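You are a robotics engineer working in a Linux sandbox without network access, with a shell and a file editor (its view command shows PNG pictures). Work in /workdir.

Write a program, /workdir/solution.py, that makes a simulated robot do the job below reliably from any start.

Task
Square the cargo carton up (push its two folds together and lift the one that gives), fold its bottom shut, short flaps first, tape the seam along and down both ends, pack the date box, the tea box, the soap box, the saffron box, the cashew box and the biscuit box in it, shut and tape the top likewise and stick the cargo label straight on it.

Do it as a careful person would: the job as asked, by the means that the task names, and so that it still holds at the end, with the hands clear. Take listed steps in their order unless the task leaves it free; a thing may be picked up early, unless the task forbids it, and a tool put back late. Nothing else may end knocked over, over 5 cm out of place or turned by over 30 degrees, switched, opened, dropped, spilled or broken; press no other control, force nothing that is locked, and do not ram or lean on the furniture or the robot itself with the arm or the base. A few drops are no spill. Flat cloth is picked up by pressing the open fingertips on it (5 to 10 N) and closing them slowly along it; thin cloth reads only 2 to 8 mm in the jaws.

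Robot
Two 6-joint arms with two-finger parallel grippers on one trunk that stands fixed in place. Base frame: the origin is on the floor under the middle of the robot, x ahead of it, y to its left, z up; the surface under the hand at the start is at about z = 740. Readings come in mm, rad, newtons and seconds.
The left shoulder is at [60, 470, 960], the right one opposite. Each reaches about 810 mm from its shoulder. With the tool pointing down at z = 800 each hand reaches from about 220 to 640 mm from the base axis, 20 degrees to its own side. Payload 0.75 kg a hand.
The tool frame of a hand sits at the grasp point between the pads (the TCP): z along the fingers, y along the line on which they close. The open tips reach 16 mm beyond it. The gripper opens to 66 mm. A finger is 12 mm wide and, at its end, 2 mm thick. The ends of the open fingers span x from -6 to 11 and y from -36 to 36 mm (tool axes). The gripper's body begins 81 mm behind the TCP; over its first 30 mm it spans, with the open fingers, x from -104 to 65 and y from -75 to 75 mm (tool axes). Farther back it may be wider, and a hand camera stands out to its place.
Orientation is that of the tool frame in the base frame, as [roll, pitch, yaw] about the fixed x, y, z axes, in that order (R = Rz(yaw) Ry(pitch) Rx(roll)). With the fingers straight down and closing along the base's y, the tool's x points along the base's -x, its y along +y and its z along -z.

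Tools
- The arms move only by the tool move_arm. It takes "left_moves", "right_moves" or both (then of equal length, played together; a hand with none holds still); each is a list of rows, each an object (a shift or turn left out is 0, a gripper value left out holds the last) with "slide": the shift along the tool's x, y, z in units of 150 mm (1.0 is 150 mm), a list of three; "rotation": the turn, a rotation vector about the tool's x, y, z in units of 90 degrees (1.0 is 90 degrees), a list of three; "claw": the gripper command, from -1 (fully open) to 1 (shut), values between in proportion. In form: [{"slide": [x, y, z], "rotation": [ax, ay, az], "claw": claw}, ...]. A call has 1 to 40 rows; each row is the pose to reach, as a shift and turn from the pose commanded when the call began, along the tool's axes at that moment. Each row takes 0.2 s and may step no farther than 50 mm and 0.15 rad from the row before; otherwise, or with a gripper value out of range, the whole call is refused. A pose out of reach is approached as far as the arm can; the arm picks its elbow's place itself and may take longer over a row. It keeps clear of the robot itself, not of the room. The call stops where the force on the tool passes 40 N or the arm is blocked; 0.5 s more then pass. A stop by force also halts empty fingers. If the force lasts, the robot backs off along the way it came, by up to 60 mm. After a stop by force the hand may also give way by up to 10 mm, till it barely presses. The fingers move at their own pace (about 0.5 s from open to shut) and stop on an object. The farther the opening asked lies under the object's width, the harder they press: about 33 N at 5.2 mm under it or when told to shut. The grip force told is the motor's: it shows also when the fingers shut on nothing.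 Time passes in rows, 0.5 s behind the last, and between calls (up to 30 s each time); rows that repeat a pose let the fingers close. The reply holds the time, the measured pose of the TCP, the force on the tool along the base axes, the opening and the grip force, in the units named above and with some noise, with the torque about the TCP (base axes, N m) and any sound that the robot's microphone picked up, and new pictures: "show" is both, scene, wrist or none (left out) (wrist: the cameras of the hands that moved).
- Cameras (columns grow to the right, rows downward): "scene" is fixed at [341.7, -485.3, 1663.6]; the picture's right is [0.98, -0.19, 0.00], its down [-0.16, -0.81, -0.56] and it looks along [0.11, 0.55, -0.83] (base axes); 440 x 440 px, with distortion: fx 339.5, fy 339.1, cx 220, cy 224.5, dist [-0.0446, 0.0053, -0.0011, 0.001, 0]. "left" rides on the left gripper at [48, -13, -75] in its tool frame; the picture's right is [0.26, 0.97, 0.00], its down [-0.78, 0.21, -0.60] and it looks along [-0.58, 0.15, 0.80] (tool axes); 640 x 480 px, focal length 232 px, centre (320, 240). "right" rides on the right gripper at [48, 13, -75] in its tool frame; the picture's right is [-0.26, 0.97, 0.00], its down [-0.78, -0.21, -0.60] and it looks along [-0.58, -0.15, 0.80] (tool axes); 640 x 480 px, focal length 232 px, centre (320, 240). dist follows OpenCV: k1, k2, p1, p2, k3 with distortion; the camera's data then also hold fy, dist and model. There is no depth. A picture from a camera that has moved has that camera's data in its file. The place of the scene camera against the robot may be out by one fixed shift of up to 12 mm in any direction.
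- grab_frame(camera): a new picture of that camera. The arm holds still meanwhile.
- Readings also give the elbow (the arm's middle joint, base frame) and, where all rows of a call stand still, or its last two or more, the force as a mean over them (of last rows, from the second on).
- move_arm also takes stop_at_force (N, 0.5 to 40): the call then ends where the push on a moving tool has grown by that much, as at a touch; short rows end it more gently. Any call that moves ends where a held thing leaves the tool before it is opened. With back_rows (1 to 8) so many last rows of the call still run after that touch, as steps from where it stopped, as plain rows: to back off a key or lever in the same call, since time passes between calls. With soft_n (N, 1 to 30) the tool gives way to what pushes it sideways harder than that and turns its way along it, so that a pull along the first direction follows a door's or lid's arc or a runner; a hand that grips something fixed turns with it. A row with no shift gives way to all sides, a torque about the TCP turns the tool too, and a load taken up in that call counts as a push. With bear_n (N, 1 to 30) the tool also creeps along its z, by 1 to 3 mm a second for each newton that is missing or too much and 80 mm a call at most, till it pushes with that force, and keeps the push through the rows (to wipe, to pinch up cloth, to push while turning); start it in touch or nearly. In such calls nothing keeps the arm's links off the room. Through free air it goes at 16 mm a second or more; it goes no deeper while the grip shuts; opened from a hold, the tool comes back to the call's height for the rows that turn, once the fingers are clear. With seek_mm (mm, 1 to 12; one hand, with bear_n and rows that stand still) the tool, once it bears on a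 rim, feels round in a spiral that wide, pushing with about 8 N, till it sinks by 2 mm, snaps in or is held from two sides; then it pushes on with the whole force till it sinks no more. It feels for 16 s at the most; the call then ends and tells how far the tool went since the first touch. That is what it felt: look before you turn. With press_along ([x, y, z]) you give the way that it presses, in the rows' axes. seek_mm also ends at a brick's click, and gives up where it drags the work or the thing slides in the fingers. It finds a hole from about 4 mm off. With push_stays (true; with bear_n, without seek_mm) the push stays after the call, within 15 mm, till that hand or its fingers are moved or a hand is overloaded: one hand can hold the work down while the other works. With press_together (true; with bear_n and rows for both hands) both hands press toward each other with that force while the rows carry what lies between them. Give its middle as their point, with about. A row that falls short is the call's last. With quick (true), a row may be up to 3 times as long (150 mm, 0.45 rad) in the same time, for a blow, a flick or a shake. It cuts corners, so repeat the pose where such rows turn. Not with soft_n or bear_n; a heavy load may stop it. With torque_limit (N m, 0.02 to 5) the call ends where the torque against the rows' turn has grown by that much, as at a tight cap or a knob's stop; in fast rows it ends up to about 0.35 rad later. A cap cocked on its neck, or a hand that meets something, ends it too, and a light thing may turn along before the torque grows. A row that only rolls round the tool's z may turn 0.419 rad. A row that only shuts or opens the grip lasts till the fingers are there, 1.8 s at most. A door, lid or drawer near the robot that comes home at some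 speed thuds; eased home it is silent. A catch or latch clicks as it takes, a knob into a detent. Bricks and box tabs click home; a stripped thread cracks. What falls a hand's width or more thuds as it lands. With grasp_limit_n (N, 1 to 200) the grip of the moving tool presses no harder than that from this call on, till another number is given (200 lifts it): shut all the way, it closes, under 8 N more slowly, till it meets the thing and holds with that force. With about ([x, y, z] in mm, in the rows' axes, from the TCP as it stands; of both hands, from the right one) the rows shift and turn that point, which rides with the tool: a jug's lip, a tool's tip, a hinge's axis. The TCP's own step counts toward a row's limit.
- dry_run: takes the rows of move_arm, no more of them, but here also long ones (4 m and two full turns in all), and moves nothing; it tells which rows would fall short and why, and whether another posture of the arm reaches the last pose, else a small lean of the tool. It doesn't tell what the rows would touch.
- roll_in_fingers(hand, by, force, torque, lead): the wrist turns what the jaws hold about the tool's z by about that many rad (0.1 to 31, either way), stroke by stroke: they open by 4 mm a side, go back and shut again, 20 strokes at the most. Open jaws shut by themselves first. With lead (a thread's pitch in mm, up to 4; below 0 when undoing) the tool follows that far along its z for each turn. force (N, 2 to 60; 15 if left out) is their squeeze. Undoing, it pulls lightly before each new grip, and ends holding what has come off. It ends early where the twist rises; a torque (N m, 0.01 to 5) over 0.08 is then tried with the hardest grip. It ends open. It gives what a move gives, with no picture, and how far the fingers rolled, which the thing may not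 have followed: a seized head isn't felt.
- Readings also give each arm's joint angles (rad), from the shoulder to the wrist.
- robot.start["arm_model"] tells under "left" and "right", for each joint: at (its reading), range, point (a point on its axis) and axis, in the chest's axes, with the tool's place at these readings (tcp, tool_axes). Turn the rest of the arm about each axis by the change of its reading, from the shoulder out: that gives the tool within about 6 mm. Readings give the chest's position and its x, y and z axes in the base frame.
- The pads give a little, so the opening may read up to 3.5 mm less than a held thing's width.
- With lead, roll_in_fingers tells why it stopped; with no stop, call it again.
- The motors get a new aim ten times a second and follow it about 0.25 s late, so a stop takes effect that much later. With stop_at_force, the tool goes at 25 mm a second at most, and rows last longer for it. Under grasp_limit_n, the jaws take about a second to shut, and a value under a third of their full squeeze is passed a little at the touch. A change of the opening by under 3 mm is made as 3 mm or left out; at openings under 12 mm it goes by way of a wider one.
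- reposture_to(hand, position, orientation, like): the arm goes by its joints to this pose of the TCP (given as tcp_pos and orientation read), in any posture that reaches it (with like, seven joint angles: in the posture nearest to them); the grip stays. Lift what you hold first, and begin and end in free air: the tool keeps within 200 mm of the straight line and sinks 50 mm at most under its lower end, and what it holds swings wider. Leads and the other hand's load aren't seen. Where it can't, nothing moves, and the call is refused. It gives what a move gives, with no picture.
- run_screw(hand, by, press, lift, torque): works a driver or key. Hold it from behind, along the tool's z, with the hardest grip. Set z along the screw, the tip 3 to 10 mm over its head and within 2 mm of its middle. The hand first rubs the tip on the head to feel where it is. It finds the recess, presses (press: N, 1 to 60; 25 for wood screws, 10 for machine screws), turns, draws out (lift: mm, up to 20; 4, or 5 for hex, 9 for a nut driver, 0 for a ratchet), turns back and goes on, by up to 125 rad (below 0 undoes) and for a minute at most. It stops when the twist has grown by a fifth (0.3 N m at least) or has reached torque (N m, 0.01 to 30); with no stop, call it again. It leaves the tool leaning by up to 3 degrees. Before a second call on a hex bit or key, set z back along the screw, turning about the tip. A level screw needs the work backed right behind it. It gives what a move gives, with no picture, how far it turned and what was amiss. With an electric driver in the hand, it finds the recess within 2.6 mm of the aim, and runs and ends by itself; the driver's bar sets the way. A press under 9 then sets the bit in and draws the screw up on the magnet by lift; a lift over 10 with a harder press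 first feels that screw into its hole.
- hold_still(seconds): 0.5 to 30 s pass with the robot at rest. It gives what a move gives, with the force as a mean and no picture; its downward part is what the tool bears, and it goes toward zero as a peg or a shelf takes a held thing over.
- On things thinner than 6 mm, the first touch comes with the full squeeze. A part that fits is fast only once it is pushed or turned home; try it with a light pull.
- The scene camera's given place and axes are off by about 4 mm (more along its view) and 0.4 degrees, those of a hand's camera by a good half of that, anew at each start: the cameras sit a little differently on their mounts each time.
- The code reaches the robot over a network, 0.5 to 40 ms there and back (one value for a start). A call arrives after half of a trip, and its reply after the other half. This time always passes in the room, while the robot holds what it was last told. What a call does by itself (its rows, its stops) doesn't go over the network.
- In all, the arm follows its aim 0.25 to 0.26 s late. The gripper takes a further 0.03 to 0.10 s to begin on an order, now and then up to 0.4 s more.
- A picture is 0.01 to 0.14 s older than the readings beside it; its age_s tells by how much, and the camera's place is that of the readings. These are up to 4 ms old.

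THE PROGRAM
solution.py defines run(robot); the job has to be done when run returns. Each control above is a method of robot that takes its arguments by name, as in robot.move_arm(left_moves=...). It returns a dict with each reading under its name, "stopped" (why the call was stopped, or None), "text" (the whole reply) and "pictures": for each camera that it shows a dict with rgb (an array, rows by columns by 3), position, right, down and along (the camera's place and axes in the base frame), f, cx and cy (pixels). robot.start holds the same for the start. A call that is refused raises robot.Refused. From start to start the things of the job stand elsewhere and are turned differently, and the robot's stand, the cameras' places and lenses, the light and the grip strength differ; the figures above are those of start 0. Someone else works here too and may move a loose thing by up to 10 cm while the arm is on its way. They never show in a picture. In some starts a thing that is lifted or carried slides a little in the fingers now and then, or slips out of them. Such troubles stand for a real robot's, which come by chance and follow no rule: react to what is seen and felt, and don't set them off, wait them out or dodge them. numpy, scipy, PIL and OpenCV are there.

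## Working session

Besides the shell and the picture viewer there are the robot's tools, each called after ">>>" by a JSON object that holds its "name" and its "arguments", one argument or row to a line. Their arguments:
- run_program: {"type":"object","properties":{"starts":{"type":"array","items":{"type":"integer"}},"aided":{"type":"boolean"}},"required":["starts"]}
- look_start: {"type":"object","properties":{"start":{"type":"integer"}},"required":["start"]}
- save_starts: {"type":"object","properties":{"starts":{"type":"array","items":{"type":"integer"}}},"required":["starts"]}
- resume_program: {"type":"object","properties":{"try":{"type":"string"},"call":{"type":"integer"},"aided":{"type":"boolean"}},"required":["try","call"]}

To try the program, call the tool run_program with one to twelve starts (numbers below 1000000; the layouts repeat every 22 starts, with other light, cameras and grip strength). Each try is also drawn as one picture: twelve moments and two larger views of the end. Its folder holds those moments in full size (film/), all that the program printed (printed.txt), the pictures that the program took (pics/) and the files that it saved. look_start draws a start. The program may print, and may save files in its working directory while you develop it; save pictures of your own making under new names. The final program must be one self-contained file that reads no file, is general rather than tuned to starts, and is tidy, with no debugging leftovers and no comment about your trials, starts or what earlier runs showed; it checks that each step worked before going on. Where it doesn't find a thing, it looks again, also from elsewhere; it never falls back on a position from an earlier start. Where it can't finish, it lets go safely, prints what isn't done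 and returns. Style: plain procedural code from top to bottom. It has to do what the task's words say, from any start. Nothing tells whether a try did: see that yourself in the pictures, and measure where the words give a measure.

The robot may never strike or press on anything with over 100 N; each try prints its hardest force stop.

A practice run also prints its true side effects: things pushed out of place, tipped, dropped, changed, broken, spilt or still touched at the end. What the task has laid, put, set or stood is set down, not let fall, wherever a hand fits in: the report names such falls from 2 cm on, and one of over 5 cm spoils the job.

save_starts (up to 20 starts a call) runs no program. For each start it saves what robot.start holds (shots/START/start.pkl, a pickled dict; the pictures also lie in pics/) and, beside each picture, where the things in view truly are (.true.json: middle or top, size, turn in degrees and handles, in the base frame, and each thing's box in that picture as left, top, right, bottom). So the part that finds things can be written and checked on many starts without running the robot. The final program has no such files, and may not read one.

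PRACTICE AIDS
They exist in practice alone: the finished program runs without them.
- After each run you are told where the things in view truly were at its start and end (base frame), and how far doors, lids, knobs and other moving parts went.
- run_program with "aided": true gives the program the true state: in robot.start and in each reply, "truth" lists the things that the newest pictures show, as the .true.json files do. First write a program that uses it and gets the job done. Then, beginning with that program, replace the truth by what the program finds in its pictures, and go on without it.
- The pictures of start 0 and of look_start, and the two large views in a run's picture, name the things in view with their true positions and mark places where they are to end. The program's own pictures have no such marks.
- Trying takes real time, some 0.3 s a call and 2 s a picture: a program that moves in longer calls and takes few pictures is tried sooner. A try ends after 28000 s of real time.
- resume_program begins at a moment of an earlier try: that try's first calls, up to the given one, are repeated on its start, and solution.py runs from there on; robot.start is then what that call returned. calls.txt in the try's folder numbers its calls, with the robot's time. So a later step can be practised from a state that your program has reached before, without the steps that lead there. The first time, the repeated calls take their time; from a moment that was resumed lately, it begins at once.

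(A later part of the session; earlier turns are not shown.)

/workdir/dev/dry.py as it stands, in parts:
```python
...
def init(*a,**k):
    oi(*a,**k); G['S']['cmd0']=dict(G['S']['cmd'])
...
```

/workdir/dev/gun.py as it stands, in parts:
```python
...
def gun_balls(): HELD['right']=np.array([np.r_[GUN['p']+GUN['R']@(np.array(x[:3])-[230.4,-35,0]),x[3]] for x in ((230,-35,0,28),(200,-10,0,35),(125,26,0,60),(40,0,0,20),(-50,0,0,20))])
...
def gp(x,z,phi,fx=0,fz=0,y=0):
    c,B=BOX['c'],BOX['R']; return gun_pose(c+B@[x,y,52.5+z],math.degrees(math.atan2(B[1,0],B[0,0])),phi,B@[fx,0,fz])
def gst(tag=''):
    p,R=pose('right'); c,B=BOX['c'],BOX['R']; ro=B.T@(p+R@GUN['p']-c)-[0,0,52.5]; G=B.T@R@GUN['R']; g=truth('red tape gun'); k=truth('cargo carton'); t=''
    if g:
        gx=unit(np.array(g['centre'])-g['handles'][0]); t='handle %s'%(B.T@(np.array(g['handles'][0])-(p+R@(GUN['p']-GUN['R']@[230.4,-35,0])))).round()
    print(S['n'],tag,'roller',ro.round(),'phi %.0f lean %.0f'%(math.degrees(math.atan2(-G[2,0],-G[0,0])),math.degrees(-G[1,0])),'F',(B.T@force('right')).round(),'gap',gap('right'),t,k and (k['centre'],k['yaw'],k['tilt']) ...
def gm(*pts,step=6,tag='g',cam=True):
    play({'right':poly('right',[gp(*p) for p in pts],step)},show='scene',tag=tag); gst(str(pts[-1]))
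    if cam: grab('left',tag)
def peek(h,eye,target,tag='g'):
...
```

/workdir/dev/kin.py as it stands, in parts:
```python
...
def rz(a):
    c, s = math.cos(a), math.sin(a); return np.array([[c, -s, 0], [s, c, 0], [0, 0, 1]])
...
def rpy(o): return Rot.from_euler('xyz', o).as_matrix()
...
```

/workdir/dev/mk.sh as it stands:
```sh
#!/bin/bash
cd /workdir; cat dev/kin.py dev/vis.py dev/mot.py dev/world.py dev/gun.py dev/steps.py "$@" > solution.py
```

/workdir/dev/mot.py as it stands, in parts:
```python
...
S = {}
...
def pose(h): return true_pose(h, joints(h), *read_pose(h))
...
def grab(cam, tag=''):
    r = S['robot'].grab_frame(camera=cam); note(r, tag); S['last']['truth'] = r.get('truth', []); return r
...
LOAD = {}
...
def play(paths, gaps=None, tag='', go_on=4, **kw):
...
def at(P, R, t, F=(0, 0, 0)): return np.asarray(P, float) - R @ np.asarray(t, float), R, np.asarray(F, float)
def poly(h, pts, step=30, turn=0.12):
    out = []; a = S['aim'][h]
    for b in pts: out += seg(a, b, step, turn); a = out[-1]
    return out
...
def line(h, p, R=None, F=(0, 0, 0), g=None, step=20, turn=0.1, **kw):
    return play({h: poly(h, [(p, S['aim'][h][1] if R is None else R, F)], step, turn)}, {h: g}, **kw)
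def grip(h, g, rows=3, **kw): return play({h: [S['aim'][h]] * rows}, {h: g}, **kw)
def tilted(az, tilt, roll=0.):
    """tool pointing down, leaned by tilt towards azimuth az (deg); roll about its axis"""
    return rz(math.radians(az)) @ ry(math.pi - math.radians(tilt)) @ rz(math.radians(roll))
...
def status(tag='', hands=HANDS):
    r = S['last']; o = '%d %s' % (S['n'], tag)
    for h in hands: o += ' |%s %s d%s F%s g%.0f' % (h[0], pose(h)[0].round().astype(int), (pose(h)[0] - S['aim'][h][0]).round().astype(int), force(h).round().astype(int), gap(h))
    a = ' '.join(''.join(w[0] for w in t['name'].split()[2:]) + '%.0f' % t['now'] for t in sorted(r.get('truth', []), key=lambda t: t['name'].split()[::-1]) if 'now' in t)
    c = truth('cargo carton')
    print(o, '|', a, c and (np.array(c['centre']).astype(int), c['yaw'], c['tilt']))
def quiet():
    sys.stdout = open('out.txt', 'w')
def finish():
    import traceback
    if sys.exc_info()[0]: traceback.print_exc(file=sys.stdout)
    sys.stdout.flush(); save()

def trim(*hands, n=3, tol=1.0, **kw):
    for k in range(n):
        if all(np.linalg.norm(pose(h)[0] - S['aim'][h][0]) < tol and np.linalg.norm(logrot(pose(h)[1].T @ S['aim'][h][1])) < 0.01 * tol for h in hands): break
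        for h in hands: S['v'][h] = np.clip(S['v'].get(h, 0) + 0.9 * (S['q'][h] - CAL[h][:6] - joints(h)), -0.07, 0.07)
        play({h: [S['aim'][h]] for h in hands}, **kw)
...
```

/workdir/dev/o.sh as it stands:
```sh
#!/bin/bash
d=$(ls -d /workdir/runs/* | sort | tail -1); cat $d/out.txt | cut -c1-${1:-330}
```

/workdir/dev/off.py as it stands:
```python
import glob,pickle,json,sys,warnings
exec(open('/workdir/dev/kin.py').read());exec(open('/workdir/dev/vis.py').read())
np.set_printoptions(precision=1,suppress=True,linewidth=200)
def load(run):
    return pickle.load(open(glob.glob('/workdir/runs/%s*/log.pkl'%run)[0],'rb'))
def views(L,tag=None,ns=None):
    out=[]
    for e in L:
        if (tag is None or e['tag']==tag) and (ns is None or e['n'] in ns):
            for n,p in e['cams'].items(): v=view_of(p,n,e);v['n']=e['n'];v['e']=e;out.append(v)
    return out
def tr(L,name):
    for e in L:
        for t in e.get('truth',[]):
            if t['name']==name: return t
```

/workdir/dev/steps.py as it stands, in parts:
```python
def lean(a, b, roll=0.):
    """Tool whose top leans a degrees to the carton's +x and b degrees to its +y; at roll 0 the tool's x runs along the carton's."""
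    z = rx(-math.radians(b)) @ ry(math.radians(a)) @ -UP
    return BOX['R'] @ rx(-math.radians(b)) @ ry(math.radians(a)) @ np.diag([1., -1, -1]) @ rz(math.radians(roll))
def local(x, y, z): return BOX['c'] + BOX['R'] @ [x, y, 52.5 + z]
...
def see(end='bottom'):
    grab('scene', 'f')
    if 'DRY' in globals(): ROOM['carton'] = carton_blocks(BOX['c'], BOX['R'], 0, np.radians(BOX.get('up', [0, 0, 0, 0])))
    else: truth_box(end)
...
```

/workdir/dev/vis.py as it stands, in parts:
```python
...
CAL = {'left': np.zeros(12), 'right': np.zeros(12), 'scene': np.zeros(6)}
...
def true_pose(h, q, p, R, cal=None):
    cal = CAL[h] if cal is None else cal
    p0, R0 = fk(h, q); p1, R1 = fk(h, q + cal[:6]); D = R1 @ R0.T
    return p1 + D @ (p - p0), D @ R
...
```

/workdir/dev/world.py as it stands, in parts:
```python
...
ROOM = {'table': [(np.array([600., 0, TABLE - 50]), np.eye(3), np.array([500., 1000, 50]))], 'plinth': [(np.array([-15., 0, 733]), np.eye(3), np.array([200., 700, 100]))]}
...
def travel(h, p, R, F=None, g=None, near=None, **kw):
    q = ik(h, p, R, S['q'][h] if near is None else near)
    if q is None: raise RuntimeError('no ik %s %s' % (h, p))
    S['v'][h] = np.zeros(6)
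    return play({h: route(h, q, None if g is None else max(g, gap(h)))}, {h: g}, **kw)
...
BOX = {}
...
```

View /workdir/v.png

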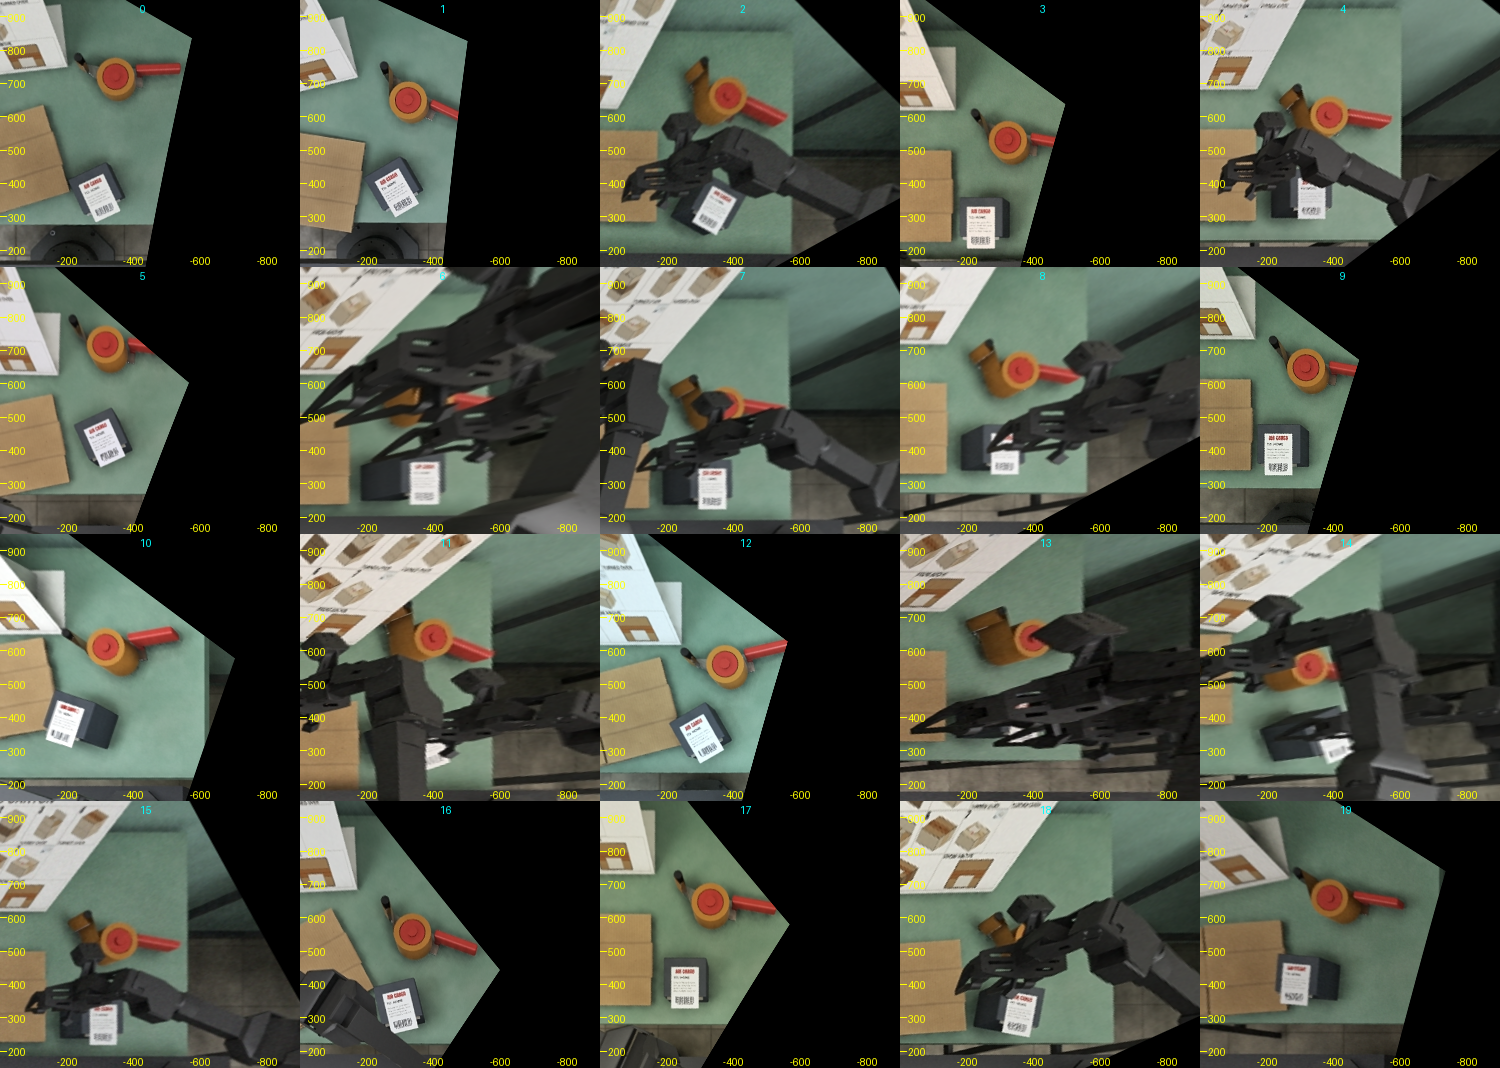

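```bash
cd /workdir/dev
cat >> steps.py <<'E'
def gun_grasp(H, yaw):
    G = rz(yaw); return np.array(H, float) + G @ [35, 0, -2], G @ tilted(0, 42, 180)
def pick_gun(H, yaw):
    p, R = gun_grasp(H, yaw)
    travel('right', p - R[:, 2] * 40 + [0, 0, 50], R, g=44); line('right', p - R[:, 2] * 20 + [0, 0, 22]); trim('right', n=1); line('right', p + [0, 0, 4], step=8); trim('right', n=1, show='both', tag='g'); status('at gun')
    grip('right', 0, 4); Rg = tilted(0, 47, 180)
    GUN.update(R=Rg.T, p=Rg.T @ np.array([230.4 - 35, -35, 2])); LOAD['right'] = (Rg.T @ np.array([75., 10, 0]), 4.)
    line('right', p + [0, 0, 24], step=5); line('right', p + [0, 0, 180], step=12, show='both', tag='g'); gun_balls()
def hold_both(z, F=0.): return at(local(88, 0, z), lean(35, 0, 180), [4, 0, 16], [0, 0, -F])
def side_press(z, F=0.): return at(local(10, -58, z), lean(15, -32), [2, 0, 16], [0, 0, -F])
def tape():
    travel('left', *hold_both(75), g=66); trim('left', n=1)
    travel('right', *gp(-165, 10, 82)); trim('right', n=2, show='both', tag='g'); gst('far')
    play({'left': poly('left', [hold_both(42), hold_both(34, 14), hold_both(0, 22), hold_both(0, 28)], 6)}, show='both', tag='g'); status('held')
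    gm((-150, -55, 80), cam=False); trim('right', n=1); gm((-135.5, -55, 80), (-135.5, -55, 80, 6), (-135.5, 0, 80, 6), cam=False)
    gm((-133, 26, 80), (-112, 26, 80), (-110, 12, 80), (-110, 12, 80, 0, -7), cam=False)
    gm((20, 12, 80, 0, -7), cam=False)
    p, R, F = S['aim']['left']; play({'left': poly('left', [hold_both(3), hold_both(20), (local(150, -60, 70), R)], 10)})
    BOX['up'] = [90] * 4; see(); travel('left', *at(local(-10, -130, 60), lean(15, -32), [2, 0, 16]), g=0)
    gm((105, 12, 45, 0, -7), cam=False)
    play({'left': poly('left', [side_press(30), side_press(0), side_press(0, 20)], 10)}, show='both', tag='g'); status('side')
    gm((123.5, 12, 40, 0, -5), (132, 8.5, 38, -3, -3), (135.5, 0, 36, -5, 0), step=4)
    gm((135.5, -30, 36, -6, 0), step=5); gm((135.5, -65, 36, -6, 0), step=5)
    for phi in (48, 56, 64): gm((135.5 + max(0, phi - 47) / 2, -65, phi, -6, 0))
    gm((175, -60, 64), (185, 30, 64))
E
cat > e31.py <<'E'
def run(robot):
    init(robot,('058',80)); quiet()
    try:
        BOX.update(c=np.array([398.3,-39,876.]),R=rz(math.radians(146)),sk=0.,up=[90,53,90,53]); see()
        ROOM['feeder']=[(np.array([320,-290,778.]),rz(math.radians(-11)),np.array([90,60,38.]))]
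        pick_gun([533,-483,769.],math.radians(88)); tape()
    finally: finish()
E
./mk.sh dev/e31.py; python3 dry.py 18 -v 2>&1 | grep -v '^[0-9]' | cut -c1-200
```

```text
  dry 82 r 15 [-15  39  84  39  72  58] q4 40 far 489 arms 149 body 95 table
  dry 83 r 3 [-13  43  85  41  67  55] q4 67 far 487 arms 510 body 53 table
  dry 84 r 5 [-12  47  85  43  64  53] q4 64 far 484 arms 503 body 20 table
  dry 85 r 4 [-12  47  85  43  64  53] q4 64 far 484 arms 503 body 20 table
  dry 86 r 4 [-12  44  86  43  66  54] q4 64 far 484 arms 499 body 29 table
  dry 87 r 13 [-12  29  80  39  81  69] q4 67 far 501 arms 477 body 56 table
  dry 88 l 28 [  66   12   89  -18   49 -134] q4 49 far 534 arms 298 body 96 carton
  dry 89 r 24 [ 33  20  57  10  57 -30] q4 57 far 557 arms 199 body 185 carton
  dry 90 r 1 [ 33  21  58  10  57 -30] q4 57 far 556 arms 196 body 179 carton
  dry 91 r 1 [ 33  21  58  10  57 -30] q4 57 far 556 arms 196 body 178 carton
  dry 92 l 22 [  66   20  100  -23   39 -126] q4 39 far 469 arms 198 body -11 carton
  dry 93 r 12 [ 36  17  76   8  42 -30] q4 42 far 552 arms 210 body 117 carton
  dry 94 r 16 [ 40  16  66   6  52 -26] q4 41 far 537 arms 184 body 113 carton
  dry 95 r 16 [ 41  16  67   2  54 -22] q4 53 far 552 arms 181 body 164 carton
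  dry 96 r 22 [ 59  12  73 -12  53  -1] q4 52 far 534 arms 65 body 164 carton
  dry 97 l 25 [  62    0  109  -19   41 -135] q4 38 far 449 arms 44 body -7 carton
  dry 99 l 32 [31 34 57 38 73  0] q4 42 far 559 arms 52 body 123 carton
  dry 100 r 34 [ 92  31  58 -59  74  22] q4 53 far 555 arms 77 body 177 carton
  dry 101 l 22 [39 35 73 38 59  0] q4 58 far 556 arms 26 body 25 carton
  dry 102 r 17 [ 96  41  47 -68  81  21] q4 74 far 576 arms 42 body 194 carton
  dry 104 r 6 [ 96  41  53 -69  79  26] q4 79 far 574 arms 42 body 179 plinth
  dry 106 r 7 [ 96  42  58 -69  77  31] q4 77 far 565 arms 35 body 144 plinth
  dry 108 r 7 [ 92  33  65 -61  69  34] q4 69 far 554 arms 24 body 150 plinth
  dry 110 r 5 [ 88  27  69 -55  64  34] q4 64 far 537 arms 19 body 148 carton
  dry 112 r 4 [ 84  23  73 -49  58  33] q4 58 far 526 arms 16 body 145 carton
  dry 114 r 22 [ 90  31  42 -44  77  19] q4 58 far 585 arms 18 body 150 carton
```

>>> {"name": "resume_program", "arguments": {
  "try": "058_start18",
  "call": 80,
  "aided": true
}}

```text
start 18: the program ran to its end; ended at 274 s after 39 calls; force stops 0; side effects: parcel back bottom is still touched; parcel gun is still touched; picture: runs/059_start18/film.png
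truly, at the start (base frame, mm): cargo carton middle [383.0, 102.0, 742.0], turned -86.0 degrees; date box middle [331.0, 334.0, 758.0], turned 96.0 degrees; cargo carton inside top [339.0, 99.0, 828.0], turned -86.0 degrees; tea box middle [611.0, 442.0, 760.0], turned 66.0 degrees; soap box middle [308.0, 450.0, 755.0], turned -153.0 degrees; saffron box middle [509.0, 342.0, 751.0], turned -74.0 degrees; cashew box middle [619.0, 307.0, 759.0], turned 99.0 degrees; biscuit box middle [452.0, 475.0, 757.0], turned -20.0 degrees; cargo label middle [292.0, -286.0, 815.0], turned -101.0 degrees; cargo carton back bottom flap middle [300.0, -74.0, 752.0], turned to 0.0 degrees (shut 90.0, open 0.0); cargo carton back wall middle [394.0, -68.0, 752.0], turned to 178.0 degrees (shut 90.0, open 0.0); cargo carton front bottom flap middle [289.0, 96.0, 742.0], turned to 0.0 degrees (shut 90.0, open 0.0); cargo carton left bottom flap middle [291.0, 131.0, 749.0], turned to 0.0 degrees (shut 90.0, open 0.0); cargo carton left wall middle [381.0, 137.0, 749.0], turned to 2.0 degrees (shut 90.0, open 0.0); cargo carton back top flap middle [488.0, -62.0, 752.0], turned to 0.0 degrees (shut 90.0, open 0.0); cargo carton front top flap middle [477.0, 108.0, 742.0], turned to 0.0 degrees (shut 90.0, open 0.0)
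truly, at the end (base frame, mm): cargo carton middle [349.0, -105.0, 876.0], turned -34.0 degrees; date box middle [331.0, 334.0, 758.0], turned 96.0 degrees; cargo carton inside top [398.0, -33.0, 921.0], turned -34.0 degrees; tea box middle [611.0, 442.0, 760.0], turned 66.0 degrees; soap box middle [308.0, 450.0, 755.0], turned -153.0 degrees; saffron box middle [509.0, 342.0, 751.0], turned -74.0 degrees; cashew box middle [619.0, 307.0, 759.0], turned 99.0 degrees; biscuit box middle [452.0, 475.0, 757.0], turned -20.0 degrees; cargo label middle [290.0, -285.0, 815.0], turned -99.0 degrees; cargo carton back bottom flap middle [427.0, 0.0, 927.0], turned to 90.3 degrees (shut 90.0, open 0.0); cargo carton back wall middle [451.0, 36.0, 876.0], turned to 91.6 degrees (shut 90.0, open 0.0); red tape gun middle [234.0, 80.0, 1124.0], turned -13.0 degrees; cargo carton left bottom flap middle [335.0, 9.0, 923.0], turned to 90.0 degrees (shut 90.0, open 0.0); cargo carton right bottom flap middle [466.0, -78.0, 923.0], turned to 90.0 degrees (shut 90.0, open 0.0); cargo carton front bottom flap middle [369.0, -76.0, 953.0], turned to 53.4 degrees (shut 90.0, open 0.0); cargo carton left wall middle [300.0, 34.0, 876.0], turned to 88.4 degrees (shut 90.0, open 0.0)
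truly, parts that move: cargo carton back bottom flap turns from 90 (shut) to 0 (open) degrees: 0 at the start, -1.4 to 90.3 on the way, 90.3 at the end; cargo carton back wall turns from 90 (shut) to 0 (open) degrees: 178 at the start, 91.1 to 178 on the way, 91.6 at the end; cargo carton front bottom flap turns from 90 (shut) to 0 (open) degrees: 0 at the start, -1.4 to 90.3 on the way, 53.4 at the end; cargo carton left bottom flap turns from 90 (shut) to 0 (open) degrees: 0 at the start, 0 to 118.5 on the way, 90 at the end; cargo carton left wall turns from 90 (shut) to 0 (open) degrees: 2 at the start, 2 to 88.9 on the way, 88.4 at the end; cargo carton back top flap turns from 90 (shut) to 0 (open) degrees: 0 at the start, 0 to 2.4 on the way, 1.6 at the end; cargo carton front top flap turns from 90 (shut) to 0 (open) degrees: 0 at the start, 0 to 1.7 on the way, 1.7 at the end; cargo carton right bottom flap turns from 90 (shut) to 0 (open) degrees: 106.5 at the start, 88.2 to 108.8 on the way, 90 at the end
```

```bash
cd /workdir/dev; ./o.sh 260
```

```text
carton [398.8 -37.7 876. ] -214.0 1.9
86 at gun |l [424  42 996] d[  0   0 -17] F[ 1 -2 -1] g0 |r [ 534 -447  771] d[0 1 0] F[ 2 -1  2] g44 | bbf53 fbf53 lbf89 rbf89 bw92 lw88 rw88 (array([ 348, -108,  876]), -34.0, 90)
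94 far roller [-169.    0.   10.] phi 82 lean 0 F [ 0. -0. -6.] gap 21.7 handle [-1. -0.  5.] ([348.0, -108.0, 876.0], -34.0, 90) lbf89 fbf53 bbf53 rbf89 ltf-0
95 held |l [309  19 941] d[-7  0  1] F[-5  5 36] g66 |r [ 543 -134 1139] d[ 0 -2  3] F[ 1 -1 -6] g22 | bbf90 fbf90 lbf90 ltf-0 bw92 lw88 (array([ 345, -113,  876]), -33.0, 90)
96 (-150, -55, 80) roller [-153.   -4.  -49.] phi 79 lean 0 F [-2. -6. -2.] gap 21.7 handle [0. 0. 6.] ([345.0, -113.0, 876.0], -33.0, 90) lbf90 fbf90 bbf90 ltf-0
98 (-135.5, 0, 80, 6) roller [-129.    0.    0.] phi 79 lean 0 F [-2.  0. -5.] gap 21.7 handle [ 1. -0.  5.] ([345.0, -113.0, 876.0], -33.0, 90) lbf90 fbf90 bbf90 ltf-0
99 (-110, 12, 80, 0, -7) roller [-110.    3.   11.] phi 80 lean -0 F [-0. -2.  1.] gap 21.7 handle [ 1. -0.  5.] ([345.0, -113.0, 876.0], -33.0, 90) lbf90 fbf90 bbf90 ltf-0
100 (20, 12, 80, 0, -7) roller [16.  2. 11.] phi 79 lean -0 F [-0. -6.  1.] gap 21.7 handle [1. 2. 5.] ([345.0, -113.0, 876.0], -33.0, 90) lbf90 fbf90 bbf90 ltf-0
carton [398.3 -34.  876. ] -214.0 2.3
104 (105, 12, 45, 0, -7) roller [105.   2.  16.] phi 45 lean 1 F [-5.  5. -3.] gap 21.7 handle [4. 5. 3.] ([347.0, -104.0, 876.0], -34.0, 90) bbf86 rbf90 lbf89 fbf53 btf2
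105 side |l [428  28 941] d[ 3  1 -1] F[ 5 -4 21] g0 |r [ 214   87 1105] d[-5 -3  2] F[ 0 -5 -5] g22 | bbf90 fbf53 lbf90 rbf90 bw92 lw88 (array([ 347, -105,  876]), -34.0, 90)
106 (135.5, 0, 36, -5, 0) roller [117.  -1.  17.] phi 36 lean -1 F [-5.  5. -6.] gap 21.7 handle [5. 6. 3.] ([347.0, -105.0, 876.0], -34.0, 90) bbf90 lbf90 rbf90 fbf53
108 (135.5, -30, 36, -6, 0) roller [123.  -9.   4.] phi 34 lean 2 F [ 7. -2.  5.] gap 21.7 handle [5. 5. 3.] ([348.0, -104.0, 876.0], -34.0, 90) bbf90 lbf90 rbf90 fbf53
110 (135.5, -65, 36, -6, 0) roller [134. -15. -11.] phi 34 lean 4 F [ 9. -0. 13.] gap 22.8 handle [ 8.  6. -2.] ([348.0, -104.0, 876.0], -34.0, 90) bbf90 lbf90 rbf90 fbf53
112 (136.0, -65, 48, -6, 0) roller [137. -19.  -8.] phi 45 lean 6 F [ 9. -2. 13.] gap 22.8 handle [ 8.  6. -0.] ([348.0, -104.0, 876.0], -34.0, 90) bbf90 lbf90 rbf90 fbf53
114 (140.0, -65, 56, -6, 0) roller [132.  -8. -43.] phi 56 lean 2 F [ 1.  0. -3.] gap 22.0 handle [1. 4. 7.] ([349.0, -105.0, 876.0], -34.0, 90) bbf90 lbf90 rbf90 fbf53
116 (144.0, -65, 64, -6, 0) roller [141.  -6. -53.] phi 64 lean 2 F [ 6. -5. -1.] gap 22.0 handle [-1.  4.  6.] ([350.0, -105.0, 876.0], -34.0, 90) bbf90 lbf90 rbf90 fbf53
118 (185, 30, 64) roller [183.  -1.  45.] phi 64 lean 2 F [-4.  6. -7.] gap 22.0 handle [-1.  4.  6.] ([349.0, -105.0, 876.0], -34.0, 90) bbf90 lbf90 rbf90 fbf53
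```

```bash
cd /workdir; python3 dev/up.py - 4 all 480,-90,960 420 94,96,98,99,100
```

```text
/workdir/runs/059_start18 6 (1500, 600)
```

View /workdir/v.png

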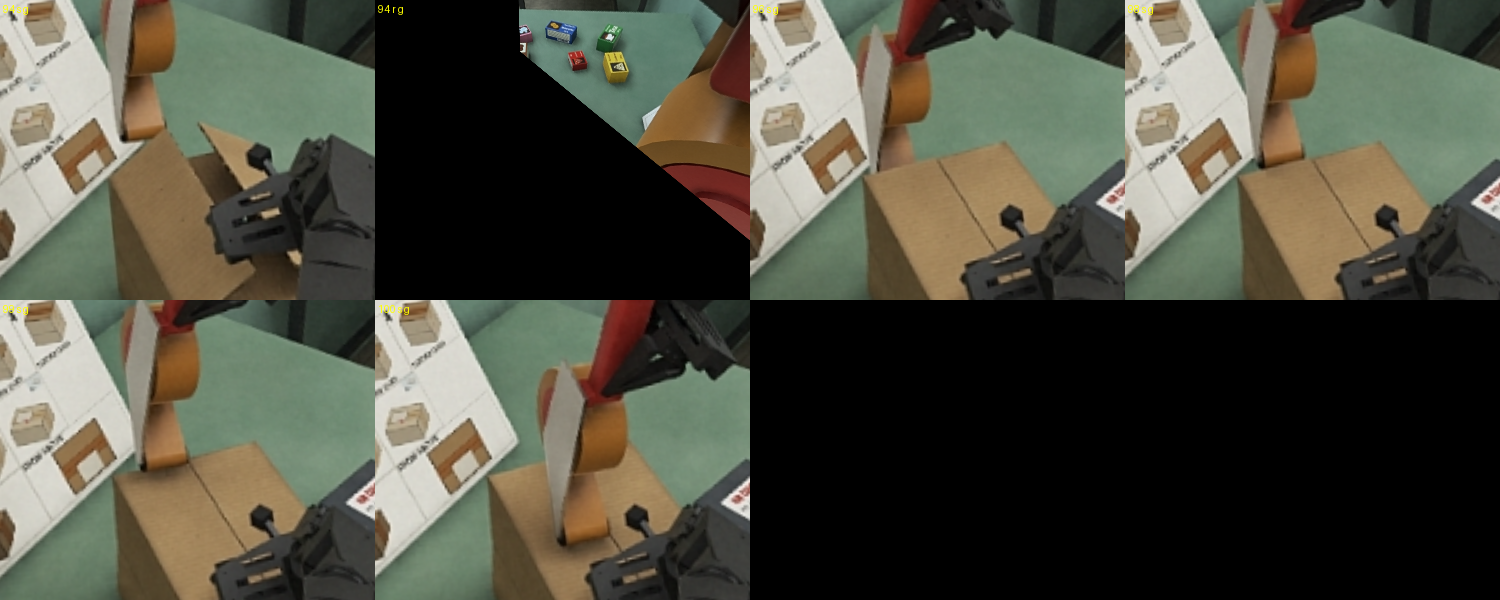

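```bash
cd /workdir; cat > /tmp/t.py <<'E'
exec(open('/workdir/dev/off.py').read())
L=load(sys.argv[1])
for e in L:
    g=[t for t in e.get('truth',[]) if t['name']=='red tape gun']
    if not g or 'right_tcp_pos' not in e: continue
    g=g[0]; CAL.update(e['cal']); p,R=true_pose('right',np.delete(e['right_joint angles'],2),np.array(e['right_tcp_pos']),rpy(e['right_orientation']))
    c,h=R.T@(np.array(g['centre'])-p),R.T@(np.array(g['handles'][0])-p); d=c-h
    print(e['n'],'centre',c,'handle',h,'len %.1f'%np.linalg.norm(d),'angle %.1f side %.1f'%(np.degrees(np.arctan2(d[2],d[0])),np.degrees(np.arcsin(d[1]/np.linalg.norm(d)))),g['yaw'],g['tilt'],e['right_finger_gap'])
print(g)
E
python3 /tmp/t.py 059; python3 dev/up.py - 3 right 533,-400,780 330 86,88,89
```

```text
82 centre [  8.6  -5.1 106.5] handle [-59.5  12.3  42.5] len 95.0 angle 43.2 side -10.5 88.0 0 44.1
83 centre [ 26.  -12.4  71.4] handle [-41.9   5.7   7.5] len 95.0 angle 43.3 side -11.0 88.0 0 44.1
84 centre [29.7 -9.3 71. ] handle [-39.1   7.7   7.6] len 95.0 angle 42.6 side -10.3 88.0 0 44.1
85 centre [ 40.6 -10.1  39.4] handle [-28.7   7.  -23.3] len 95.0 angle 42.1 side -10.3 88.0 0 44.1
86 centre [ 40.8 -10.   39.1] handle [-28.5   7.  -23.6] len 95.0 angle 42.1 side -10.3 88.0 0 44.1
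87 centre [ 40.7 -11.2  38.8] handle [-28.3   6.2 -24.1] len 95.0 angle 42.4 side -10.5 88.0 0 21.7
88 centre [ 39.4 -10.8  39.5] handle [-26.8   7.6 -25.3] len 94.4 angle 44.4 side -11.3 89.0 3 21.7
89 centre [ 34.7 -10.9  45.4] handle [-20.2   8.  -30.1] len 95.3 angle 54.0 side -11.4 90.0 12 21.7
90 centre [ 34.6 -10.3  45.5] handle [-20.5   8.7 -29.9] len 95.3 angle 53.8 side -11.5 90.0 12 21.7
91 centre [ 33.9 -10.4  45. ] handle [-19.8   8.5 -30.4] len 94.5 angle 54.5 side -11.5 90.0 12 21.7
92 centre [ 28.7 -17.8  45.9] handle [-26.1  -1.2 -30.2] len 95.2 angle 54.3 side -10.0 11.0 96 21.7
93 centre [ 28.3 -17.6  46.5] handle [-26.   -1.2 -30.5] len 95.7 angle 54.9 side -9.9 12.0 98 21.7
94 centre [ 28.  -18.2  46.3] handle [-25.8  -1.5 -29.9] len 94.8 angle 54.8 side -10.2 9.0 97 21.7
95 centre [ 27.7 -17.4  46. ] handle [-26.1  -0.9 -30.2] len 94.8 angle 54.8 side -10.1 9.0 97 21.7
96 centre [ 28.3 -16.9  46. ] handle [-26.1  -0.8 -31.3] len 95.9 angle 54.9 side -9.7 4.0 97 21.7
97 centre [ 28.6 -16.9  44.7] handle [-26.2   0.1 -30.7] len 94.8 angle 54.0 side -10.4 3.0 97 21.7
98 centre [ 28.5 -18.1  45. ] handle [-25.7   0.3 -30.3] len 94.6 angle 54.2 side -11.2 0.0 97 21.7
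99 centre [ 28.8 -17.7  45.5] handle [-26.3  -0.3 -30.8] len 95.7 angle 54.2 side -10.5 1.0 97 21.7
100 centre [ 29.9 -18.1  43.2] handle [-24.2  -0.2 -31.9] len 94.3 angle 54.2 side -10.9 -1.0 97 21.7
101 centre [ 30.4 -18.3  43.7] handle [-24.6  -0.5 -32. ] len 95.2 angle 54.0 side -10.8 0.0 97 21.7
103 centre [ 30.4 -17.8  43.9] handle [-24.5   0.  -31.9] len 95.2 angle 54.1 side -10.8 0.0 97 21.7
104 centre [ 31.8 -18.5  42.1] handle [-22.4   0.4 -34.3] len 95.5 angle 54.6 side -11.4 -22.0 96 21.7
105 centre [ 32.1 -17.5  41.9] handle [-22.5  -0.1 -34.3] len 95.3 angle 54.4 side -10.5 -22.0 96 21.7
106 centre [ 31.8 -17.7  41.2] handle [-21.9   0.  -34.8] len 94.7 angle 54.8 side -10.8 -25.0 96 21.7
108 centre [ 31.8 -18.4  41.7] handle [-22.3  -0.  -34.5] len 95.2 angle 54.6 side -11.2 -23.0 98 21.7
110 centre [ 29.7 -21.7  38.8] handle [-22.7   5.6 -35.6] len 95.0 angle 54.9 side -16.7 -21.0 99 22.8
112 centre [ 29.7 -22.   39.5] handle [-22.6   5.7 -35.3] len 95.3 angle 55.0 side -16.9 -17.0 101 22.8
114 centre [ 31.4 -15.9  43.1] handle [-23.7  -3.  -34.1] len 95.7 angle 54.5 side -7.7 -17.0 99 22.0
116 centre [ 32.  -15.3  43.2] handle [-23.4  -3.5 -33. ] len 94.9 angle 53.9 side -7.1 -14.0 98 22.0
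118 centre [ 32.4 -15.9  42.5] handle [-23.4  -3.3 -33.3] len 94.9 angle 53.6 side -7.6 -13.0 98 22.0
[{'name': 'red tape gun', 'centre': [234.0, 80.0, 1124.0], 'size': [307.0, 125.0, 58.0], 'yaw': -13.0, 'tilt': 98, 'foot_top_z': [956.0, 1292.0], 'handles': [[183.0, 98.0, 1202.0]]}]
/workdir/runs/059_start18 2 (1440, 384)
```

```bash
cd /workdir/dev; python3 - <<'E'
s=open('steps.py').read()
s=s.replace("Rg = tilted(0, 47, 180)","Rg = tilted(0, 54.4, 180)").replace("p=Rg.T @ np.array([230.4 - 35, -35, 2])","p=np.array([-25., 0, -31]) + Rg.T @ np.array([230.4, -35, 0])")
s=s.replace("gp(-165, 10, 82)","gp(-165, -5, 78)").replace("(-135.5, 0, 80, 6)","(-135.5, 0, 76, 6)").replace("gm((-133, 26, 80), (-112, 26, 80), (-110, 12, 80), (-110, 12, 80, 0, -7), cam=False)","gm((-133, 24, 74), (-112, 24, 74), (-110, 12, 74), (-110, 12, 74, 0, -7), cam=False)").replace("gm((20, 12, 80, 0, -7)","gm((15, 12, 80, 0, -7)")
s=s.replace("hold_both(0, 22), hold_both(0, 28)","hold_both(0, 20), hold_both(0, 24)")
open('steps.py','w').write(s)
E
cat > e32.py <<'E'
def run(robot):
    init(robot,('059',89)); quiet()
    try:
        BOX.update(c=np.array([398.3,-39,876.]),R=rz(math.radians(146)),sk=0.,up=[90,53,90,53]); see()
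        ROOM['feeder']=[(np.array([320,-290,778.]),rz(math.radians(-11)),np.array([90,60,38.]))]
        Rg = tilted(0, 54.4, 180); GUN.update(R=Rg.T, p=np.array([-25., 0, -31]) + Rg.T @ np.array([230.4, -35, 0])); gun_balls()
        tape()
    finally: finish()
E
./mk.sh dev/e32.py; python3 dry.py 18 -v 2>&1 | grep -v '^[0-9]' | cut -c1-200
```

```text
  dry 91 l 28 [  66   12   89  -18   49 -134] q4 49 far 534 arms 315 body 96 carton
  dry 92 r 24 [ 37  21  57   1  61 -25] q4 61 far 557 arms 175 body 174 carton
  dry 93 r 1 [ 37  21  58   1  61 -25] q4 61 far 557 arms 173 body 168 carton
  dry 94 l 21 [  66   20  100  -23   39 -126] q4 39 far 469 arms 174 body -4 carton
  dry 95 r 9 [ 37  20  69   3  52 -25] q4 52 far 554 arms 205 body 124 carton
  dry 96 r 16 [ 44  18  62  -4  60 -20] q4 51 far 548 arms 179 body 120 carton
  dry 97 r 16 [ 46  17  63  -9  61 -15] q4 60 far 558 arms 176 body 169 carton
  dry 98 r 18 [ 58  16  65 -12  64  -2] q4 61 far 544 arms 67 body 169 carton
  dry 99 l 23 [  62    0  109  -19   41 -135] q4 38 far 449 arms 48 body -1 carton
  dry 101 l 29 [31 34 57 38 73  0] q4 41 far 559 arms 39 body 137 carton
  dry 102 r 35 [ 92  36  48 -56  83  17] q4 63 far 575 arms 76 body 185 carton
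  dry 103 l 22 [39 35 73 38 59  0] q4 58 far 556 arms 26 body 25 carton
  dry 104 r 17 [ 96  49  32 -65  91  14] q4 84 far 596 arms 43 body 202 carton
  dry 106 r 6 [ 96  47  41 -65  88  20] q4 88 far 594 arms 43 body 182 plinth
  dry 108 r 7 [ 96  47  47 -65  85  26] q4 85 far 584 arms 36 body 146 plinth
  dry 110 r 7 [ 91  37  57 -56  78  28] q4 78 far 573 arms 24 body 153 plinth
  dry 112 r 4 [ 88  31  61 -50  72  29] q4 72 far 556 arms 19 body 156 carton
  dry 114 r 4 [ 84  26  66 -43  67  28] q4 67 far 546 arms 16 body 153 carton
  dry 116 r 22 [ 90  41  20 -41  92  12] q4 67 far 604 arms 18 body 158 carton
```

```bash
cd /workdir/dev; sed -i 's/gm((175, -60, 64), (185, 30, 64))/gm((175, -60, 64), (175, 0, 74))/' steps.py; ./mk.sh dev/e32.py
```

```text
(no output)
```

>>> {"name": "resume_program", "arguments": {
  "try": "059_start18",
  "call": 89,
  "aided": true
}}

```text
start 18: the program ran to its end; ended at 271 s after 31 calls; force stops 0; side effects: parcel back bottom is still touched; parcel gun is still touched; picture: runs/060_start18/film.png
truly, at the start (base frame, mm): cargo carton middle [383.0, 102.0, 742.0], turned -86.0 degrees; date box middle [331.0, 334.0, 758.0], turned 96.0 degrees; cargo carton inside top [339.0, 99.0, 828.0], turned -86.0 degrees; tea box middle [611.0, 442.0, 760.0], turned 66.0 degrees; soap box middle [308.0, 450.0, 755.0], turned -153.0 degrees; saffron box middle [509.0, 342.0, 751.0], turned -74.0 degrees; cashew box middle [619.0, 307.0, 759.0], turned 99.0 degrees; biscuit box middle [452.0, 475.0, 757.0], turned -20.0 degrees; cargo label middle [292.0, -286.0, 815.0], turned -101.0 degrees; cargo carton back bottom flap middle [300.0, -74.0, 752.0], turned to 0.0 degrees (shut 90.0,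 open 0.0); cargo carton back wall middle [394.0, -68.0, 752.0], turned to 178.0 degrees (shut 90.0, open 0.0); cargo carton front bottom flap middle [289.0, 96.0, 742.0], turned to 0.0 degrees (shut 90.0, open 0.0); cargo carton left bottom flap middle [291.0, 131.0, 749.0], turned to 0.0 degrees (shut 90.0, open 0.0); cargo carton left wall middle [381.0, 137.0, 749.0], turned to 2.0 degrees (shut 90.0, open 0.0); cargo carton back top flap middle [488.0, -62.0, 752.0], turned to 0.0 degrees (shut 90.0, open 0.0); cargo carton front top flap middle [477.0, 108.0, 742.0], turned to 0.0 degrees (shut 90.0, open 0.0)
truly, at the end (base frame, mm): date box middle [331.0, 334.0, 758.0], turned 96.0 degrees; cargo carton inside top [397.0, -35.0, 921.0], turned -33.0 degrees; tea box middle [611.0, 442.0, 760.0], turned 66.0 degrees; soap box middle [308.0, 450.0, 755.0], turned -153.0 degrees; saffron box middle [509.0, 342.0, 751.0], turned -74.0 degrees; cashew box middle [619.0, 307.0, 759.0], turned 99.0 degrees; biscuit box middle [452.0, 475.0, 757.0], turned -20.0 degrees; cargo label middle [290.0, -285.0, 815.0], turned -99.0 degrees; cargo carton back bottom flap middle [426.0, -2.0, 927.0], turned to 90.3 degrees (shut 90.0, open 0.0); cargo carton back wall middle [450.0, 34.0, 876.0], turned to 92.3 degrees (shut 90.0, open 0.0); red tape gun middle [249.0, 44.0, 1073.0], turned -35.0 degrees; cargo carton left bottom flap middle [333.0, 5.0, 923.0], turned to 90.0 degrees (shut 90.0, open 0.0); cargo carton front bottom flap middle [373.0, -72.0, 927.0], turned to 90.3 degrees (shut 90.0, open 0.0); cargo carton left wall middle [298.0, 30.0, 876.0], turned to 87.7 degrees (shut 90.0, open 0.0); cargo carton left top flap middle [298.0, 30.0, 787.0], turned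 to -0.0 degrees (shut 90.0, open 0.0); label feeder middle [315.0, -289.0, 777.0], turned -99.0 degrees
truly, parts that move: cargo carton back bottom flap turns from 90 (shut) to 0 (open) degrees: 0 at the start, 0 to 90.3 on the way, 90.3 at the end; cargo carton back wall turns from 90 (shut) to 0 (open) degrees: 178 at the start, 91.9 to 178 on the way, 92.3 at the end; cargo carton front bottom flap turns from 90 (shut) to 0 (open) degrees: 0 at the start, 0 to 90.3 on the way, 90.3 at the end; cargo carton left bottom flap turns from 90 (shut) to 0 (open) degrees: 0 at the start, 0 to 90 on the way, 90 at the end; cargo carton left wall turns from 90 (shut) to 0 (open) degrees: 2 at the start, 2 to 88.1 on the way, 87.7 at the end; cargo carton back top flap turns from 90 (shut) to 0 (open) degrees: 0 at the start, 0 to 0 on the way, 0 at the end; cargo carton front top flap turns from 90 (shut) to 0 (open) degrees: 0 at the start, 0 to 1.7 on the way, 1.7 at the end; cargo carton left top flap turns from 90 (shut) to 0 (open) degrees: -0 at the start, -0 to -0 on the way, -0 at the end
```

```bash
cd /workdir/dev; ./o.sh 200
```

```text
carton [398.8 -37.7 876. ] -214.0 1.9
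95 far roller [-168.    0.   -5.] phi 77 lean -0 F [-1.  0. -6.] gap 21.7 handle [-1. -1.  1.] None lbf89 fbf53 bbf53 rbf89 ltf-0
96 held |l [310  20 941] d[-5  2  1] F[-5  5 32] g66 |r [ 531 -129 1119] d[1 0 2] F[ 1  1 -5] g22 | bbf90 fbf90 lbf90 ltf-0 bw92 lw88 (array([ 345, -112,  876]), -33.0, 90)
97 (-150, -55, 80) roller [-155.   -5.  -49.] phi 79 lean 1 F [-2. -7. -3.] gap 21.7 handle [-1. -1.  1.] ([345.0, -112.0, 876.0], -33.0, 90) lbf90 fbf90 bbf90 ltf-0
99 (-135.5, 0, 76, 6) roller [-130.    3.   -4.] phi 76 lean -0 F [-4.  0. -7.] gap 21.7 handle [ 0. -0.  1.] ([345.0, -112.0, 876.0], -33.0, 90) lbf90 fbf90 bbf90 ltf-0
100 g !! None ['heard: rip']
100 (-110, 12, 74, 0, -7) roller [-110.    0.   15.] phi 74 lean 1 F [-2. -6.  3.] gap 21.7 handle [-0. -0.  1.] ([345.0, -112.0, 876.0], -33.0, 90) lbf90 fbf90 bbf90 ltf-0
101 g !! None ['heard: rip, rip, rip']
101 (15, 12, 80, 0, -7) roller [10.  2. 15.] phi 79 lean 0 F [-1. -4.  2.] gap 21.7 handle [1. 1. 1.] ([345.0, -112.0, 876.0], -33.0, 90) lbf90 fbf90 bbf90 ltf-0
carton [397.1 -40.2 876. ] 147.0 2.3
105 g !! None ['heard: rip, rip, rip']
105 (105, 12, 45, 0, -7) roller [109.   7.  12.] phi 45 lean -0 F [-4.  5. -5.] gap 21.7 handle [0. 4. 1.] ([348.0, -108.0, 876.0], -33.0, 90) bbf90 rbf90 lbf90 fbf90
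106 side |l [425  23 942] d[ 2  1 -1] F[ 3 -2 21] g0 |r [ 208   72 1100] d[-7 -3  0] F[ 1 -5 -6] g22 | bbf90 fbf90 lbf90 rbf90 bw92 lw88 rw88 None
107 (135.5, 0, 36, -5, 0) roller [119.   1.  15.] phi 36 lean -1 F [-5.  6. -6.] gap 21.7 handle [1. 4. 0.] None bbf90 lbf90 rbf90 fbf90
109 g !! None ['heard: rip']
109 (135.5, -30, 36, -6, 0) roller [111.  -6.   1.] phi 33 lean 0 F [ 6. -6.  6.] gap 22.4 handle [ 4.  4. -3.] None bbf90 lbf90 rbf90 fbf90
111 (135.5, -65, 36, -6, 0) roller [109. -14.  -8.] phi 32 lean 2 F [ 5. -4. 13.] gap 24.1 handle [ 5.  3. -4.] None bbf90 lbf90 rbf90 fbf90
113 (136.0, -65, 48, -6, 0) roller [111. -17.  -5.] phi 44 lean 4 F [ 5. -2. 14.] gap 24.1 handle [ 6.  3. -3.] None bbf90 lbf90 rbf90 fbf90
115 (140.0, -65, 56, -6, 0) roller [110. -20.  -2.] phi 51 lean 5 F [ 3. -1. 18.] gap 24.5 handle [ 7.  2. -3.] None bbf90 lbf90 rbf90 fbf90
117 g !! None ['heard: rip']
117 (144.0, -65, 64, -6, 0) roller [112. -24.   2.] phi 60 lean 6 F [ 2.  0. 20.] gap 24.8 handle [ 7.  1. -2.] None bbf90 lbf90 rbf90 fbf90
119 g !! None ['heard: rip']
119 (175, 0, 74) roller [180.   4.  -2.] phi 73 lean 0 F [ 0. -1. -6.] gap 21.7 handle [-3.  4.  2.] None bbf90 lbf90 rbf90 fbf90
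```

```bash
cd /workdir/dev; python3 - <<'E'
s=open('steps.py').read()
i=s.index("    gm((123.5, 12, 40, 0, -5)")
s=s[:i]+'''    near_end()
LAG = np.zeros(3)
def roller():
    p, R = pose('right'); return BOX['R'].T @ (p + R @ GUN['p'] - BOX['c']) - [0, 0, 52.5]
def roll_to(x, z, phi, fx=0, fz=0, fix='', step=6, n=2):
    for k in range(n + 1):
        play({'right': poly('right', [gp(x + LAG[0], z + LAG[2], phi, fx, fz, LAG[1])], step)}, show='scene', tag='g')
        e = (np.array([x, 0, z]) - roller()) * [a in fix for a in 'xyz']; gst('%s lag %s' % ((x, z, phi, fx, fz), LAG.round()))
        LAG[:] += 0.8 * e
        if np.abs(e).max() < 3: break
def near_end():
    roll_to(120, 12, 42, 3, -7, 'xy'); roll_to(139, 8, 40, 3, 0, 'xyz'); roll_to(138, -14, 38, 0, -3, 'xyz', n=0)
    roll_to(135.5, -20, 38, -6, -3, 'yz', n=1); roll_to(135.5, -65, 38, -6, -3, 'yz', n=1); grab('left', 'g')
    for phi in (48, 56, 64): roll_to(135.5 + max(0, phi - 47) / 2, -65, phi, -6, 0, n=0); grab('left', 'g')
    roll_to(175, -60, 64, n=0); roll_to(175, 0, 74, n=0)
    play({'left': poly('left', [side_press(2), side_press(30), (local(20, -130, 70), lean(15, -32))], 10)})
    travel('right', *gp(0, 50, 75, 0, 0, 200))
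    peek('left', local(235, -60, 40), local(120, 0, -30))
'''
open('steps.py','w').write(s)
E
cat > e33.py <<'E'
def run(robot):
    init(robot,('060',106)); quiet()
    try:
        BOX.update(c=np.array([396.3,-39,876.]),R=rz(math.radians(147)),sk=0.,up=[90]*4); see(); gun_balls()
        ROOM['feeder']=[(np.array([320,-290,778.]),rz(math.radians(-11)),np.array([90,60,38.]))]
        near_end()
    finally: finish()
E
./mk.sh dev/e33.py; python3 dry.py 18 -v 2>&1 | grep -v '^[0-9]' | cut -c1-200 | tail -8
```

```text
  dry 118 r 6 [ 92  33  64 -58  73  32] q4 73 far 555 arms 27 body 157 carton
  dry 120 r 4 [ 88  27  68 -52  68  32] q4 68 far 540 arms 21 body 154 carton
  dry 122 r 4 [ 84  22  72 -44  62  30] q4 62 far 530 arms 16 body 151 carton
  dry 124 r 6 [ 89  26  66 -44  66  31] q4 63 far 538 arms 19 body 156 carton
  dry 125 r 13 [ 83  20  60 -31  68  21] q4 66 far 552 arms 37 body 185 carton
  dry 126 l 20 [33 26 71 39 67 -2] q4 57 far 529 arms 30 body 28 carton
  dry 127 r 14 [ 61 -24 100 -18  65  -1] q4 60 far 550 arms 75 body 235 carton
  dry 128 l 22 [ 49   6 141 157  32 -53] q4 24 far 519 arms 207 body 62 plinth
```

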